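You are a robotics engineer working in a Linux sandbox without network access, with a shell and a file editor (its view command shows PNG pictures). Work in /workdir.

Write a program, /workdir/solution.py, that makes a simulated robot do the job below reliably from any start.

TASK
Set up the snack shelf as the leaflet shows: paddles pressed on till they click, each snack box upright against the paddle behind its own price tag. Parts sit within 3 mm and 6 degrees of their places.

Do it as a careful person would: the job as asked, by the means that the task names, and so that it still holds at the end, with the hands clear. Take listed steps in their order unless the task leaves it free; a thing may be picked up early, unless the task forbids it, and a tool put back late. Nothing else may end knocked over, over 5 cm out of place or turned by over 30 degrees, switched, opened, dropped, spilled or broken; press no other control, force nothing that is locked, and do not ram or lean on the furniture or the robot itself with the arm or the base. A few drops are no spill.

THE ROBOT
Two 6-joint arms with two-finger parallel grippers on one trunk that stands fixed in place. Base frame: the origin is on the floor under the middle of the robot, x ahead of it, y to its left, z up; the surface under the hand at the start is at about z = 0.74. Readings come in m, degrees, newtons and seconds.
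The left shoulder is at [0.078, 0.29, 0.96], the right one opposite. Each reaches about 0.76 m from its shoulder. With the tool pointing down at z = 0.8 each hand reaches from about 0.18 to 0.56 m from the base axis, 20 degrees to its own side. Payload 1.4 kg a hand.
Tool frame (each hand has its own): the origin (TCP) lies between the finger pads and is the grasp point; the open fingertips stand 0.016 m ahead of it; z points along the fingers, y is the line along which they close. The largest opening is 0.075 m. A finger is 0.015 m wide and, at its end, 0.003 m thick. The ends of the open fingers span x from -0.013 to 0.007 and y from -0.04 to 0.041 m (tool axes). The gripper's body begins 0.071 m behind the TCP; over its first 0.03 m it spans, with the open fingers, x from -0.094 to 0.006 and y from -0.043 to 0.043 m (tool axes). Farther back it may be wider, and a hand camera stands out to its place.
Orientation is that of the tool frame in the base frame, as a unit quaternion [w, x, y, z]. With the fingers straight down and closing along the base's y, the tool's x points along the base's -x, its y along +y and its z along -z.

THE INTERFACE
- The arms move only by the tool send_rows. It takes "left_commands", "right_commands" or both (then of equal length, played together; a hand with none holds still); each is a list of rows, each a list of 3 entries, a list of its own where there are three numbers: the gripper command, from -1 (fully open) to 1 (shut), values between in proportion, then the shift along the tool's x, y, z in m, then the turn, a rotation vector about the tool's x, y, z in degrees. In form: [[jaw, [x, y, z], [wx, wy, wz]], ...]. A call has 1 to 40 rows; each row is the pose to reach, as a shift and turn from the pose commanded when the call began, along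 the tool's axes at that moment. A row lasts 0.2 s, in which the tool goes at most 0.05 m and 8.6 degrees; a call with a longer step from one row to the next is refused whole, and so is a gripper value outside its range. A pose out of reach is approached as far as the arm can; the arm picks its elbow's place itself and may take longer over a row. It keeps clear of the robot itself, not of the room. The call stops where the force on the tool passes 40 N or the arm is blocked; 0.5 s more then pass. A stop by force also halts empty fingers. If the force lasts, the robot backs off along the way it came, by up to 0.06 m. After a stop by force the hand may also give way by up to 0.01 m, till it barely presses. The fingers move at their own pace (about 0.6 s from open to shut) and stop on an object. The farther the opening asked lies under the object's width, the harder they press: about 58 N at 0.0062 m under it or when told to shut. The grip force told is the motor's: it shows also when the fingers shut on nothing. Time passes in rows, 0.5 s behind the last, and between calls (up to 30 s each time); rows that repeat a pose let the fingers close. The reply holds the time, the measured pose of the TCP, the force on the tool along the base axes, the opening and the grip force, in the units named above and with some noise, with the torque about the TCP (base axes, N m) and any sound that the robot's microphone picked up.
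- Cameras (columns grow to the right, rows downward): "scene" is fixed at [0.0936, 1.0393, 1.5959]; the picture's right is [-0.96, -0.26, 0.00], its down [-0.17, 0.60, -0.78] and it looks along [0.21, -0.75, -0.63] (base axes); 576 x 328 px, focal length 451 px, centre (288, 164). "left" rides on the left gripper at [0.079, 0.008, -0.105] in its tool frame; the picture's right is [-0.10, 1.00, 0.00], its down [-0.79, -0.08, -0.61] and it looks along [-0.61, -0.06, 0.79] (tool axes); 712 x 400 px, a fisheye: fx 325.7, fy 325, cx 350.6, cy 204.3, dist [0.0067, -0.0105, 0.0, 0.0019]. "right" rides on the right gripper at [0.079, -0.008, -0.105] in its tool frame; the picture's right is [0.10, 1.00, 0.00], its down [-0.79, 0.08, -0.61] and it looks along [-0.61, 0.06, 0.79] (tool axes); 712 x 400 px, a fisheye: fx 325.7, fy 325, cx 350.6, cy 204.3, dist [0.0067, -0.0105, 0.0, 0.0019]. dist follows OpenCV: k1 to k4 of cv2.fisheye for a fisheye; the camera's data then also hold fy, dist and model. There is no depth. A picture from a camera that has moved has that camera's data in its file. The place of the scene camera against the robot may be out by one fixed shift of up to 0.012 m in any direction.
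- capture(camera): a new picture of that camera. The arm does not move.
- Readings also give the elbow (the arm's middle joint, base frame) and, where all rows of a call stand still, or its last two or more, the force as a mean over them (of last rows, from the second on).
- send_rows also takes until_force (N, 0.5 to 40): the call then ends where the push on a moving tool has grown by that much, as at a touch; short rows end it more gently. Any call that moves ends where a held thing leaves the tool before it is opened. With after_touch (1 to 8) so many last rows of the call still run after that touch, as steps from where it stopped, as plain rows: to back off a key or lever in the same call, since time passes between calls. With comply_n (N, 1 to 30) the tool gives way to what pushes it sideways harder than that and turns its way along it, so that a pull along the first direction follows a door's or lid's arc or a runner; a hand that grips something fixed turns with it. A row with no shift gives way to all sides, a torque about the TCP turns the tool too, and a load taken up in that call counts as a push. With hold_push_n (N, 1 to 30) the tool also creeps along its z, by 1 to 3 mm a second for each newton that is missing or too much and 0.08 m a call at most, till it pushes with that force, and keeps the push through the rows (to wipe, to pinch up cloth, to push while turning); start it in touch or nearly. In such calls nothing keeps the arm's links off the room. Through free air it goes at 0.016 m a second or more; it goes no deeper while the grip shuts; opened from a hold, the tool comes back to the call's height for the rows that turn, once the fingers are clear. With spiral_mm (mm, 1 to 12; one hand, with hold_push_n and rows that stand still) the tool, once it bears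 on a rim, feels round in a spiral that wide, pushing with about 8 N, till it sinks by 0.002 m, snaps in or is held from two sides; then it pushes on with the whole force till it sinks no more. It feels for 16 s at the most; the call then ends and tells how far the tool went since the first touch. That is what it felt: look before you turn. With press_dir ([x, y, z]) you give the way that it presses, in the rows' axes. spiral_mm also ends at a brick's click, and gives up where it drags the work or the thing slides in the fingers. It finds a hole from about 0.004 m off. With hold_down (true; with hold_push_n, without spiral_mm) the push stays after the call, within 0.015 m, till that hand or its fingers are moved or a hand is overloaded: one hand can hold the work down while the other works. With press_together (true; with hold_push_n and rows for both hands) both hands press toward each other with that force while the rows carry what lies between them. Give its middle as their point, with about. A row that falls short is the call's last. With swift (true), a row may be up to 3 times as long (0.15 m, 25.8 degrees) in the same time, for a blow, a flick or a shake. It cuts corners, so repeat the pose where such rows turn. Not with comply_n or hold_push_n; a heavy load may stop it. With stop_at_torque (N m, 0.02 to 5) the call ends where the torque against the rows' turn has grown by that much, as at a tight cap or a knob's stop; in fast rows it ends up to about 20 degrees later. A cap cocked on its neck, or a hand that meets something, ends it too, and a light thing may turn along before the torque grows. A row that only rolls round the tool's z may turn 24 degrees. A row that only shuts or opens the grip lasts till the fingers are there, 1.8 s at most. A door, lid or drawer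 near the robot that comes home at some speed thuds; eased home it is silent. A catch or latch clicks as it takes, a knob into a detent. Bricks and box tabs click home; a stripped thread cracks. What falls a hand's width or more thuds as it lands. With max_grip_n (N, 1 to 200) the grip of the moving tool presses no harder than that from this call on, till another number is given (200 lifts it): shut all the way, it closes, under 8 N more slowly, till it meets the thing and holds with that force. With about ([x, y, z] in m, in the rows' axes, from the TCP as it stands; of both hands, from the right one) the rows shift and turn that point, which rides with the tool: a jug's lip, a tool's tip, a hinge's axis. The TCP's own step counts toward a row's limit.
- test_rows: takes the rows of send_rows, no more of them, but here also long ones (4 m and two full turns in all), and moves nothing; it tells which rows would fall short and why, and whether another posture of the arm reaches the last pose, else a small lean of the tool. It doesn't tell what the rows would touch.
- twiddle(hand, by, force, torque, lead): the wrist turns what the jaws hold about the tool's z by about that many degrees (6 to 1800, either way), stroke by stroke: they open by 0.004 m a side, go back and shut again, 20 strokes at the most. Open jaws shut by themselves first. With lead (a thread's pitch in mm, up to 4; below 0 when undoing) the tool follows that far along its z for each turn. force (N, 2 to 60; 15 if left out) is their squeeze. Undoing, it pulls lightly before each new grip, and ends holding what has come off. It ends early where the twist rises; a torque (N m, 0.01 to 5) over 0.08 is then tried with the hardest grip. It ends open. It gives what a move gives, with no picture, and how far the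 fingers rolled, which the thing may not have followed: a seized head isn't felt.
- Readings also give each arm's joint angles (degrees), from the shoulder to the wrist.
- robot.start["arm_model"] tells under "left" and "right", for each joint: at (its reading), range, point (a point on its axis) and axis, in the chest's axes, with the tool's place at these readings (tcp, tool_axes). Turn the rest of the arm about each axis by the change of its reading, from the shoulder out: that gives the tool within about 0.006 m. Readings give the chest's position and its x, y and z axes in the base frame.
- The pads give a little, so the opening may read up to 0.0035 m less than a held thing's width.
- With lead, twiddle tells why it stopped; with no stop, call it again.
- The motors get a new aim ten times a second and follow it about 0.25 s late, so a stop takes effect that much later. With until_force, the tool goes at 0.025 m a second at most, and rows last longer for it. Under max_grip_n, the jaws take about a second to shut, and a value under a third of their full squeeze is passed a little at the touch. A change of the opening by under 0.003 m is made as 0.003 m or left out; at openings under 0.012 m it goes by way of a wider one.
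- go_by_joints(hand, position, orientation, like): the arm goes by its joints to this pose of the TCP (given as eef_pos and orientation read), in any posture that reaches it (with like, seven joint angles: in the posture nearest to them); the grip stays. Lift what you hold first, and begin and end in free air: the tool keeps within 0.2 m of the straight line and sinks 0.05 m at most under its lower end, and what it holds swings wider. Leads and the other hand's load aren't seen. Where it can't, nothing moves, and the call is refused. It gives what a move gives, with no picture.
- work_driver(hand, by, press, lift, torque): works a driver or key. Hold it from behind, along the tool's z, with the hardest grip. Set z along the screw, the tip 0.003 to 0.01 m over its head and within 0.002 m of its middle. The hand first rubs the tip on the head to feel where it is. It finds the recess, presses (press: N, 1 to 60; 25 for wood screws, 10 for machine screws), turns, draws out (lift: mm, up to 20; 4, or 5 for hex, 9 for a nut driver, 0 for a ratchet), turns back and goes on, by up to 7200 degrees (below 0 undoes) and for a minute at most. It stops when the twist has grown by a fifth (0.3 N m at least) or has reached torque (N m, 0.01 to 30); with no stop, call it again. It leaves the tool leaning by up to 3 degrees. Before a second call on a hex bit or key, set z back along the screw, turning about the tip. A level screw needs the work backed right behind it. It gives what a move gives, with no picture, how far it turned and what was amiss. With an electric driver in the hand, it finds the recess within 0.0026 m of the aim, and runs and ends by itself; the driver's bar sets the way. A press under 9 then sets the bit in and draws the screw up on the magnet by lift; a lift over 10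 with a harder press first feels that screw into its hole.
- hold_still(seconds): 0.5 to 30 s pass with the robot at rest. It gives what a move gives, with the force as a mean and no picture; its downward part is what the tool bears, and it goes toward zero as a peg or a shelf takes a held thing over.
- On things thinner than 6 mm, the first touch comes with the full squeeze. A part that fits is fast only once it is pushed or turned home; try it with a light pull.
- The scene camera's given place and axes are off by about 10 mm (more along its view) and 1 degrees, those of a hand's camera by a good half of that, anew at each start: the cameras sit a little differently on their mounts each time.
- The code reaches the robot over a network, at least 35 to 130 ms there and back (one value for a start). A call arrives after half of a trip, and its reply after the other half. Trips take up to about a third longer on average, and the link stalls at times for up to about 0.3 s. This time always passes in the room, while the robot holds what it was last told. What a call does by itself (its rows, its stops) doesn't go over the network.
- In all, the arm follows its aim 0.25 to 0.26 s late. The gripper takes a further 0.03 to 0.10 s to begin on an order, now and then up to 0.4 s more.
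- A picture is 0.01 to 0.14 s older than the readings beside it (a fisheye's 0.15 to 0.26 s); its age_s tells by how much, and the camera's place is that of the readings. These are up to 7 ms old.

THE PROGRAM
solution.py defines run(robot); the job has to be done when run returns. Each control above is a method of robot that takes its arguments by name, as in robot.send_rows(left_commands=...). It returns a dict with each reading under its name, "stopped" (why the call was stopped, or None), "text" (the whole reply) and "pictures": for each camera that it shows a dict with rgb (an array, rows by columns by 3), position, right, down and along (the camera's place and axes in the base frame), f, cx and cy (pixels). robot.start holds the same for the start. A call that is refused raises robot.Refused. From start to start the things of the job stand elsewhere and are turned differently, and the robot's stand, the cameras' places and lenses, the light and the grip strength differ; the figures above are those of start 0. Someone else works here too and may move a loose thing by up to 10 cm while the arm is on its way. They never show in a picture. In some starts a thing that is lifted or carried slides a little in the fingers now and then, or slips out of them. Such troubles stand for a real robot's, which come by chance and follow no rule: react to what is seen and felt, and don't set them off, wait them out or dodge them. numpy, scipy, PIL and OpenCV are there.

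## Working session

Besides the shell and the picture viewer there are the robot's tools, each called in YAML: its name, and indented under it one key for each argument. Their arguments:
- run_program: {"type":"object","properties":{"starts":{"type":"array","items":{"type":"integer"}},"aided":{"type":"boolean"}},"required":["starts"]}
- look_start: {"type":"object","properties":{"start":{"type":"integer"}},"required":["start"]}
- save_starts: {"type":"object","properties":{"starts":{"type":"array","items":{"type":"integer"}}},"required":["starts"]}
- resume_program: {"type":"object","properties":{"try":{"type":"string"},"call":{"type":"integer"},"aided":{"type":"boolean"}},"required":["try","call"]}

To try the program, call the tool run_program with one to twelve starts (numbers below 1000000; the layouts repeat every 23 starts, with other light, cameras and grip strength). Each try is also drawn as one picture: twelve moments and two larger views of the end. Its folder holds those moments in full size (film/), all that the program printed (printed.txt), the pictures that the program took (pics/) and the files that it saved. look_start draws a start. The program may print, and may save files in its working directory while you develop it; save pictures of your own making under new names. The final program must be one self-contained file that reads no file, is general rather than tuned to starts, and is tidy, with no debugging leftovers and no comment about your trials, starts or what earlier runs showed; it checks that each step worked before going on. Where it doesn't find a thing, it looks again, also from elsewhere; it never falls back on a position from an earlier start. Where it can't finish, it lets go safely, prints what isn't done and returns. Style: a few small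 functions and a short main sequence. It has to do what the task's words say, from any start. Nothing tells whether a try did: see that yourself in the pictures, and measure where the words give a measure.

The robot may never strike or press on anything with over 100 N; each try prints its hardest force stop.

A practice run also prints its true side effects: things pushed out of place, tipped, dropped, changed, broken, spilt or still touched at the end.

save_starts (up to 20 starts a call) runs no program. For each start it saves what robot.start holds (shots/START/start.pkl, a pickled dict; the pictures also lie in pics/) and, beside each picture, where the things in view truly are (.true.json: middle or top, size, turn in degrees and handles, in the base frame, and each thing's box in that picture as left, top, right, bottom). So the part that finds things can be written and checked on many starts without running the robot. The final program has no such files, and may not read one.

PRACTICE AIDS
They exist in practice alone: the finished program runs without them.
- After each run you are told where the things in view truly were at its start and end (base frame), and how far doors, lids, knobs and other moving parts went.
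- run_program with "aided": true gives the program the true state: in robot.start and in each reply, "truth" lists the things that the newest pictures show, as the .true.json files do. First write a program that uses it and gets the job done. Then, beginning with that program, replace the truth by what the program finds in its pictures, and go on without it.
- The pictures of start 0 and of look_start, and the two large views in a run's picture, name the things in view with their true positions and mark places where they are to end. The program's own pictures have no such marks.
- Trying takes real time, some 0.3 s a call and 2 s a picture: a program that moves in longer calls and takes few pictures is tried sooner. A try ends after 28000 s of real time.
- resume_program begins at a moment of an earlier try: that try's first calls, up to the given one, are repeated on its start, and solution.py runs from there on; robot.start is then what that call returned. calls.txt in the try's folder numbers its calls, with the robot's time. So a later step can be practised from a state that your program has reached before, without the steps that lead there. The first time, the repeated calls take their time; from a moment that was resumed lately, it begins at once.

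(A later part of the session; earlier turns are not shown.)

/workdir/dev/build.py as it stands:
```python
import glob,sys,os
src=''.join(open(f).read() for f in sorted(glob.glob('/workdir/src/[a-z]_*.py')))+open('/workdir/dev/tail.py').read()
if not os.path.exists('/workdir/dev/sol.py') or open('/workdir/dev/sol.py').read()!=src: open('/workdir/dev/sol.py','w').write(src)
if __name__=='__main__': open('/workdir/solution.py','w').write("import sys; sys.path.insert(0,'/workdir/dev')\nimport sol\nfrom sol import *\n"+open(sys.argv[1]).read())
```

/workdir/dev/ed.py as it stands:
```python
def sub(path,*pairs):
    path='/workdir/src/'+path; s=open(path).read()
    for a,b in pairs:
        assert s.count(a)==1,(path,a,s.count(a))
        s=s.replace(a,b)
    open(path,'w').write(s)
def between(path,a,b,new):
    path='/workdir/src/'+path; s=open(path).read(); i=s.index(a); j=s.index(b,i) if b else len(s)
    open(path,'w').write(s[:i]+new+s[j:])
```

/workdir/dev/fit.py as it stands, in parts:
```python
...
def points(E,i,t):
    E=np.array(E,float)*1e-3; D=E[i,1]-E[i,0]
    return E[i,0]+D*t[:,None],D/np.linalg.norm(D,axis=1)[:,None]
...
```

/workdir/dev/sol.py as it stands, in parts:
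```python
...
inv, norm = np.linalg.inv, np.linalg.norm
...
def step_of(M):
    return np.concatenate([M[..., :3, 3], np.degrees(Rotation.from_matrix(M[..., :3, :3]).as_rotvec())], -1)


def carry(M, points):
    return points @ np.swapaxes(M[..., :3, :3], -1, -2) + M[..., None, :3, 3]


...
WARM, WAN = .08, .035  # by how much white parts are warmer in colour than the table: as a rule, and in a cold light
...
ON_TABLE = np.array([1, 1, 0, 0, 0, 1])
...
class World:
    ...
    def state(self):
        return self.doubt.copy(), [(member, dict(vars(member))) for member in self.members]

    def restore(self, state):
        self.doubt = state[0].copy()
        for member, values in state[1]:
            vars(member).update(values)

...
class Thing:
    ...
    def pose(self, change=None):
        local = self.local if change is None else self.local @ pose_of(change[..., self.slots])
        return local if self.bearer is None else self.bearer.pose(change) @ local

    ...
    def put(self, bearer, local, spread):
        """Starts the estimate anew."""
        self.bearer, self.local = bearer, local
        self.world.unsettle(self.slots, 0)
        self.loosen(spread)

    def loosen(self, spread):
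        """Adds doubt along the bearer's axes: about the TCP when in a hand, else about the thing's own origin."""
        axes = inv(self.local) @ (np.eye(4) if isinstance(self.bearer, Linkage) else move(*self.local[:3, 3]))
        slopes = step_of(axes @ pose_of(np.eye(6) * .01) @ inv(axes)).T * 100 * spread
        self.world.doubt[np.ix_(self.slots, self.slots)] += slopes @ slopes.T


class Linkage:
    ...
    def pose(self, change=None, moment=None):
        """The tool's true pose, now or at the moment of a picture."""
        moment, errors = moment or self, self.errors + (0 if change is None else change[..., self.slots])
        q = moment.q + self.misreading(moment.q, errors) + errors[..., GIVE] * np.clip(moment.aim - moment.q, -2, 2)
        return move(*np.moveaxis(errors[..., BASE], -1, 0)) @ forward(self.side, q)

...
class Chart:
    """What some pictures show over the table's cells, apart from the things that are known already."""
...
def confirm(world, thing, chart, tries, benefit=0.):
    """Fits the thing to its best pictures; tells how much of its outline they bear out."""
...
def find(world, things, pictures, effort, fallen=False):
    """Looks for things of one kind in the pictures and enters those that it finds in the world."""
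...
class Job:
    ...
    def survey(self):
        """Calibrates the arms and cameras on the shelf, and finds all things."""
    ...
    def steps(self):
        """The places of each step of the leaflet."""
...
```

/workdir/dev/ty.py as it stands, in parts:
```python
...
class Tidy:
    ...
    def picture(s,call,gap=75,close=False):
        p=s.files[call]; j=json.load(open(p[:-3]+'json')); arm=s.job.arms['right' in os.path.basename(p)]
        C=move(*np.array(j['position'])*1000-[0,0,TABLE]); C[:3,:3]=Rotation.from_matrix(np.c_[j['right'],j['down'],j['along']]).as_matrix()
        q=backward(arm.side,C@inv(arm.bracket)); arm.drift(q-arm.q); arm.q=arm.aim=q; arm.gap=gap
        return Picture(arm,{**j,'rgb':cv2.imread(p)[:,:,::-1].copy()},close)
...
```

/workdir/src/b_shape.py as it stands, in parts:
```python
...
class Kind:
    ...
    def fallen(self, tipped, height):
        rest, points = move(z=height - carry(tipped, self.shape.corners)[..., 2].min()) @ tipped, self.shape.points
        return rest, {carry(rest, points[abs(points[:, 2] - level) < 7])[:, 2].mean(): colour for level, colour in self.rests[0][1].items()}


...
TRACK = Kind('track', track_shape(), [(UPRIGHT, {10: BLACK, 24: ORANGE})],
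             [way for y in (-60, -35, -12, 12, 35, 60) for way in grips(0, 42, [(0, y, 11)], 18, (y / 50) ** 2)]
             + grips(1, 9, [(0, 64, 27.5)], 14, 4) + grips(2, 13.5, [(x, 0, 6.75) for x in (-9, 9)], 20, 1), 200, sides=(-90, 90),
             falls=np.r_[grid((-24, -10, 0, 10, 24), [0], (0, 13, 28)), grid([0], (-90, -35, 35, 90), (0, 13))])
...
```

View /workdir/v/a.png

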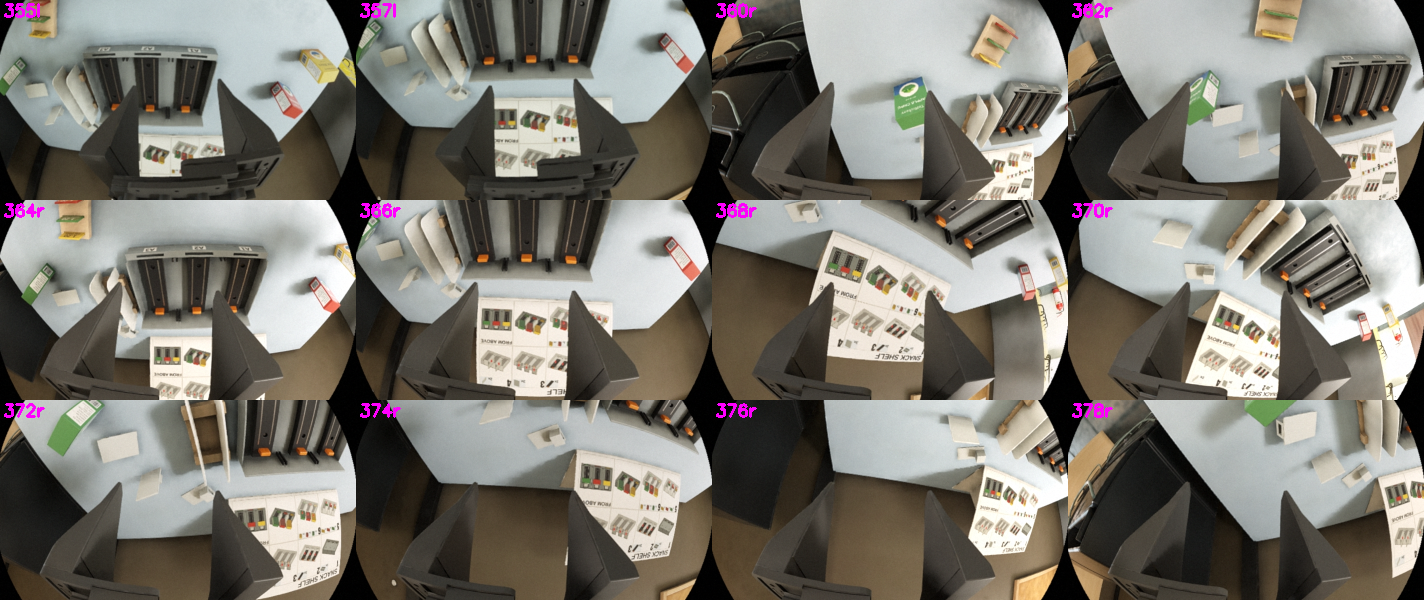

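```bash
cd /workdir; cat > /tmp/e.py <<'EOF'
from ed import *
sub('b_shape.py',
("""        return rest, {carry(rest, points[abs(points[:, 2] - level) < 7])[:, 2].mean(): colour for level, colour in self.rests[0][1].items()}
""","""        return rest, {round(carry(rest, points[abs(points[:, 2] - level) < 7])[:, 2].mean()): colour
                      for level, colour in reversed(self.rests[0][1].items())}  # at one height, the colour of its foot counts
"""))
EOF
dev/py /tmp/e.py; dev/py build.py x10.py; cat > /tmp/t.py <<'EOF'
from ty import *
import sol,sys
for run,sets,where in [('049_start214',[(117,143),(145,185)],(330,235)),('052_start0',[(104,130),(131,171),(232,274)],(544,161)),('052_start6',[(85,111),(112,154)],(475,213))]:
    sol.log=lambda *a: None
    T=Tidy(run); P=T.survey(True); job=T.job; S=job.steps(); tr=job.stock[TRACK]
    if '214' in run:
        tr.sort(key=lambda t:-t.pose()[1,3]); g=S[0][2]; tr[1].put(g.bearer,g.local,np.ones(6)*.35)
    for lo,hi in sets:
        ps=[T.picture(c) for c in T.files if lo<=c<=hi]; ch=Chart(ps)
        if lo==232:
            for t in tr: t.known=False
            for t,g in zip(tr,(S[0][0],S[0][2])): t.put(g.bearer,g.local,np.ones(6)*.35); t.known=True
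        for t in job.world.things:
            if t.bearer is None: t.loosen(ON_TABLE); t.known=confirm(job.world,t,ch,2,1)>.45
        miss=[t for t in tr if not t.known][:1]; miss[0].put(job.shelf,np.eye(4),np.ones(6))
        for w in WARM,WAN:
            for p in ps: p.warmth=w
            L=[]; sol.log=lambda *a: L.append((a[-1],a[-2],a[2].round().tolist())) 
            st=job.world.state(); t0=time.process_time(); ok=find(job.world,miss,ps,2,True); sol.log=lambda *a: None
            print(run,lo,w,ok,step_of(miss[0].pose()),'%.0fs'%(time.process_time()-t0),' '.join('%.2f/%.2f%s'%(a,b,'' if norm(np.subtract(c[:2],where))<40 else '!') for a,b,c in sorted(L)[::-1][:6])); job.world.restore(st)
EOF
dev/py /tmp/t.py; cp keep/solution_047.py solution.py
```

```text
Still running in the background as job /tmp/bash_jobs.1000/7e3e6e05eca8 (pid 21125).
```

```bash
cd /workdir; cat /tmp/bash_jobs.1000/7e3e6e05eca8/stdout; cat /tmp/bash_jobs.1000/7e3e6e05eca8/stderr | tail; cat /tmp/bash_jobs.1000/7e3e6e05eca8/rc; cmp solution.py keep/solution_047.py; ls keep; cat /tmp/t.py
```

```text
solution.py keep/solution_047.py differ: byte 1, line 1
solution_038.py
solution_039.py
solution_046.py
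solution_047.py
src_040
src_047
from ty import *
import sol,sys
for run,sets,where in [('049_start214',[(117,143),(145,185)],(330,235)),('052_start0',[(104,130),(131,171),(232,274)],(544,161)),('052_start6',[(85,111),(112,154)],(475,213))]:
    sol.log=lambda *a: None
    T=Tidy(run); P=T.survey(True); job=T.job; S=job.steps(); tr=job.stock[TRACK]
    if '214' in run:
        tr.sort(key=lambda t:-t.pose()[1,3]); g=S[0][2]; tr[1].put(g.bearer,g.local,np.ones(6)*.35)
    for lo,hi in sets:
        ps=[T.picture(c) for c in T.files if lo<=c<=hi]; ch=Chart(ps)
        if lo==232:
            for t in tr: t.known=False
            for t,g in zip(tr,(S[0][0],S[0][2])): t.put(g.bearer,g.local,np.ones(6)*.35); t.known=True
        for t in job.world.things:
            if t.bearer is None: t.loosen(ON_TABLE); t.known=confirm(job.world,t,ch,2,1)>.45
        miss=[t for t in tr if not t.known][:1]; miss[0].put(job.shelf,np.eye(4),np.ones(6))
        for w in WARM,WAN:
            for p in ps: p.warmth=w
            L=[]; sol.log=lambda *a: L.append((a[-1],a[-2],a[2].round().tolist())) 
            st=job.world.state(); t0=time.process_time(); ok=find(job.world,miss,ps,2,True); sol.log=lambda *a: None
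            print(run,lo,w,ok,step_of(miss[0].pose()),'%.0fs'%(time.process_time()-t0),' '.join('%.2f/%.2f%s'%(a,b,'' if norm(np.subtract(c[:2],where))<40 else '!') for a,b,c in sorted(L)[::-1][:6])); job.world.restore(st)cat: /tmp/bash_jobs.1000/7e3e6e05eca8/rc: No such file or directory
```

```bash
cd /workdir; diff -r keep/src_047 src
```

```text
diff -r keep/src_047/b_shape.py src/b_shape.py
134a135
>     Sides are the rolls at which it may also be put down while it is being righted.
137c138
<     def __init__(self, name, shape, rests, ways=(), force=0, turns=(0,), falls=()):
---
>     def __init__(self, name, shape, rests, ways=(), force=0, turns=(0,), falls=(), sides=()):
139a141
>         self.stands = [rest for rest, _ in rests + [self.fallen(turn(1, roll), 0) for roll in sides]]
145c147,148
<         return rest, {carry(rest, points[abs(points[:, 2] - level) < 7])[:, 2].mean(): colour for level, colour in self.rests[0][1].items()}
---
>         return rest, {round(carry(rest, points[abs(points[:, 2] - level) < 7])[:, 2].mean()): colour
>                       for level, colour in reversed(self.rests[0][1].items())}  # at one height, the colour of its foot counts
158c161
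<              + grips(1, 9, [(0, 64, 27.5)], 14, 4), 200,
---
>              + grips(1, 9, [(0, 64, 27.5)], 14, 4) + grips(2, 13.5, [(x, 0, 6.75) for x in (-9, 9)], 20, 1), 200, sides=(-90, 90),
diff -r keep/src_047/e_find.py src/e_find.py
135c135,136
<             if try_pose(world, missing[0], pose, chart, 3, fallen) > (.72 if kind is SHELF else .62) and not overlaps(world, missing[0]):
---
>             enough = .72 if kind is SHELF or fallen else .62
>             if try_pose(world, missing[0], pose, chart, 3, fallen) > enough and not overlaps(world, missing[0]):
diff -r keep/src_047/g_plan.py src/g_plan.py
65,66c65,70
<         self.blame = {arm: sum(5 * (norm(step_of(inv(grip) @ self.grips), axis=1) < 25) for *who, grip in failures if who == [arm, part])
<                       for arm in arms}
---
>         self.blame = {arm: sum(self.likeness(grip) for *who, grip in failures if who == [arm, part]) for arm in arms}
> 
>     def likeness(self, failed):
>         """What a failed grip adds to the cost of each grip."""
>         apart = norm(step_of(inv(failed) @ self.grips), axis=1)
>         return 5 * (apart < 25) + 2 * (apart < 5)
107c111
<         for rest, _ in self.part.kind.rests:
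---
>         for rest in self.part.kind.stands:
diff -r keep/src_047/h_job.py src/h_job.py
137c137
<         self.take_stock(pictures, [(1, WARM), (1, WAN)], fallen=True)
---
>         self.take_stock(pictures, [(2, WARM), (2, WAN)], fallen=True)
```

```bash
cd /workdir; ps aux --sort=-%cpu | head -5; ls -la /tmp/bash_jobs.1000/7e3e6e05eca8/; sed -n 60,150p src/e_find.py; nproc
```

```text
USER       PID %CPU %MEM    VSZ   RSS TTY      STAT START   TIME COMMAND
root     19046  0.3  0.0      0     0 ?        I    05:20   0:31 [kdamond.0]
root         1  0.2  0.3  67752 15100 ?        S<Ll  2026   8:09 /process_api --firecracker-init --addr 0.0.0.0:2024 --max-ws-buffer-size 32768 --block-local-connections --log-vsock-port 5002 --control-vsock-port 5001 --listen-vsock-port 2024 --tcp-readiness-only --auth-required
total 16
drwx------ 2 agent agent 4096 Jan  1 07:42 .
drwx------ 6 agent agent 4096 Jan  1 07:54 ..
-rw-r--r-- 1 agent agent    6 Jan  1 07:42 pid
-rw-r--r-- 1 agent agent    0 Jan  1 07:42 stderr
-rw-r--r-- 1 agent agent    0 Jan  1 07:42 stdout
-rw-r--r-- 1 agent agent  314 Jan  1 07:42 waiter
        reach = int(norm(carry(rest, kind.shape.corners)[..., :2], axis=-1).max() + 14) // CELL
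        patch, yaws = grid(*[np.arange(-reach, reach + 1) * CELL] * 2, [0]), np.arange(0, 360 / len(kind.turns), 10)
        merit = np.zeros((len(yaws), len(XS), len(YS)), np.float32)
        for height, colour in levels.items():
            evidence = self.evidence(height, colour)
            evidence -= cv2.morphologyEx(evidence.clip(0), cv2.MORPH_OPEN, np.ones([reach * 8 // 5] * 2))  # patches too large
            for k, yaw in enumerate(yaws):
                depth = depth_in(carry(inv(turn(2, yaw) @ rest), patch + [0, 0, height]), kind.shape.boxes).max(1)
                inside, around = ramp(depth, -3, 0), (depth < -6) & (depth > -14)
                kernel = (inside / inside.sum() - .5 * around / around.sum()).reshape(2 * reach + 1, -1)
                merit[k] += cv2.filter2D(evidence, -1, kernel, borderType=cv2.BORDER_CONSTANT) / len(levels)
        points, along = carry(rest, kind.shape.points), kind.shape.along @ rest[:3, :3].T
        top = (points[:, 2] > points[:, 2].max() - .5) & (abs(along[:, 2]) < .1)
        ridges = self.ridges(points[:, 2].max())
        for k, yaw in enumerate(yaws):
            kernel, spin = np.zeros((2 * reach + 1,) * 2, complex), np.exp(1j * np.radians(yaw))
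            cells = np.rint(carry(turn(2, yaw), points[top])[:, :2] / CELL).astype(int) + reach
            np.add.at(kernel, tuple(cells.T), (spin * (along[top] @ [1, 1j, 0])) ** 2 / top.sum())
            for part in np.real, np.imag:
                merit[k] += .4 * cv2.filter2D(part(ridges), -1, part(kernel), borderType=cv2.BORDER_CONSTANT)
        merit *= np.maximum(self.table(), .4 * (kind is LEAFLET))
        untried, apart = merit.copy(), max(5, reach // 4)
        for _ in range(count):
            k, i, j = np.unravel_index(untried.argmax(), merit.shape)
            if merit[k, i, j] > .15:
                yield flat(XS[i], YS[j], yaws[k]) @ rest, merit[k, i, j]
            untried[np.arange(k - 3, k + 4) % len(yaws), max(i - apart, 0):i + apart + 1, max(j - apart, 0):j + apart + 1] = 0
            untried[:, max(i - 20, 0):i + 21, max(j - 20, 0):j + 21] *= .9


def confirm(world, thing, chart, tries, benefit=0.):
    """Fits the thing to its best pictures; tells how much of its outline they bear out."""
    matched, amount = 11 * benefit, 11
    for picture in chart.best_pictures(thing)[:4]:
        picture.arm.drift(30)
        fit = world.measure(picture, thing, .75 if thing.kind is SHELF else .55, tries)
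        matched, amount = matched + fit.support * fit.amount, amount + fit.amount - .6 * fit.dazzled
    return matched / amount


def try_pose(world, thing, pose, chart, tries, fallen):
    spread = 12 if thing.kind is SHELF else 6
    thing.known = True
    thing.put(None, pose, np.array([spread, spread, 5 * fallen, 6 * fallen, 6 * fallen, 7]) + .1)
    return confirm(world, thing, chart, tries)


def belong(*kinds):
    """Whether one of the two is a holder that the other stands in."""
    return {*kinds} in [{RACK, DIVIDER}] + [{BLOCK, tag} for tag in TAGS]


def overlaps(world, thing):
    points = carry(thing.pose(), thing.shape.points)
    others = [other for other in world.things if other is not thing and other.bearer is not thing and not belong(thing.kind, other.kind)]
    depths = [depth_in(carry(inv(other.pose()), points), other.shape.boxes).max(1) for other in others]
    return any((depth > 1.5).mean() > .08 or (depth > -2.5).mean() > .35 for depth in depths)


def find(world, things, pictures, effort, fallen=False):
    """Looks for things of one kind in the pictures and enters those that it finds in the world."""
    kind, state, trials = things[0].kind, world.state(), []
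    chart = Chart(pictures, [thing for thing in world.things if thing.kind is kind or not (fallen or belong(kind, thing.kind))])
    guesses = [(thing.local, .5) for thing in things if thing.bearer is None and thing.local[0, 3]]
    for rest, levels in kind.falls if fallen else kind.rests:
        guesses += chart.candidates(kind, rest, levels, effort * (1 + len(things)))
    for pose, merit in guesses:
        support = try_pose(world, things[0], pose, chart, 1, fallen)
        trials.append((support + .4 * merit, support, pose))
        log('   ',kind.name,things[0].pose()[:3,3],round(yaw_of(things[0].pose())),round(merit,2),round(support,2))
        world.restore(state)
    missing = list(things)
    for merit, support, pose in sorted(trials, key=lambda trial: -trial[0]):
        if missing and support > .55 and merit > .75:
            state = world.state()
            enough = .72 if kind is SHELF or fallen else .62
            if try_pose(world, missing[0], pose, chart, 3, fallen) > enough and not overlaps(world, missing[0]):
                missing[0].note=(round(merit,2),round(support,2))  # DEV
                missing.pop(0)
            else:
                world.restore(state)
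    return not missing
2
```

```bash
cd /workdir; cat /tmp/bash_jobs.1000/7e3e6e05eca8/stdout; cat /tmp/bash_jobs.1000/7e3e6e05eca8/stderr | tail; cmp solution.py keep/solution_047.py
```

```text
049_start214 117 0.08 True [333.2 232.9  21.  -12.9 -88.9 -13.2] 45s 0.91/0.77 0.90/0.63 0.87/0.73 0.87/0.72 0.87/0.62 0.78/0.72
049_start214 117 0.035 True [333.2 232.9  21.  -12.9 -88.9 -13.2] 46s 0.91/0.86 0.90/0.76 0.87/0.84 0.87/0.84 0.87/0.75 0.79/0.56!
049_start214 145 0.08 True [332.5 232.7  21.5 -13.1 -89.3 -13. ] 52s 0.86/0.61 0.79/0.37! 0.70/0.61! 0.63/0.57! 0.58/0.86! 0.55/0.68!
049_start214 145 0.035 True [319.5 236.9  21.6  13.   89.4 -13. ] 54s 0.88/0.68 0.88/0.62 0.87/0.70 0.87/0.65 0.79/0.34! 0.70/0.65!
052_start0 104 0.08 True [543.3 162.4  21.4 -47.9  80.6  48.7] 47s 0.83/0.67 0.66/0.71 0.65/0.52! 0.63/0.62! 0.59/0.58! 0.59/0.48!
052_start0 104 0.035 True [543.3 162.4  21.4 -47.9  80.6  48.7] 45s 0.83/0.81 0.62/0.84 0.61/0.70! 0.61/0.54 0.60/0.68! 0.59/0.63!
052_start0 131 0.08 True [544.1 164.   20.1 -89.5 -53.4 -88.7] 54s 0.79/0.77 0.74/0.74 0.63/0.64! 0.58/0.58! 0.55/0.63! 0.55/0.55!
052_start0 131 0.035 True [544.  163.9  20.5 -47.9  80.4  49.2] 52s 0.74/0.87 0.74/0.58 0.69/0.92 0.61/0.64! 0.59/0.64! 0.58/0.60!
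052_start0 232 0.08 True [444.2   0.4  12.2  -1.1  -0.3 -90. ] 55s 0.91/0.85! 0.90/0.78! 0.90/0.76! 0.90/0.61! 0.88/0.72! 0.81/0.46!
052_start0 232 0.035 True [444.2   0.4  12.2  -1.1  -0.3 -90. ] 55s 0.91/0.84! 0.90/0.76! 0.90/0.74! 0.89/0.46! 0.88/0.71! 0.77/1.01!
052_start6 85 0.08 True [468.9 216.4  21.9  56.5 -76.1  56.2] 44s 0.87/0.64 0.79/0.56 0.63/0.64! 0.63/0.51! 0.62/0.64! 0.57/0.61!
052_start6 85 0.035 True [468.9 216.4  21.9  56.5 -76.1  56.2] 45s 0.87/0.72 0.68/0.60! 0.67/0.58 0.65/0.58! 0.63/0.60! 0.63/0.60!
052_start6 112 0.08 False [511.   -0.8  -0.   -0.3   0.2 -85.1] 56s 0.59/0.63! 0.58/0.77! 0.57/0.74! 0.57/0.46! 0.56/0.67! 0.55/0.75!
052_start6 112 0.035 True [466.3 205.1  21.8 -56.6  76.7  56.4] 55s 0.78/0.64 0.58/0.47! 0.56/0.77! 0.56/0.68! 0.55/0.77! 0.55/0.76!
```

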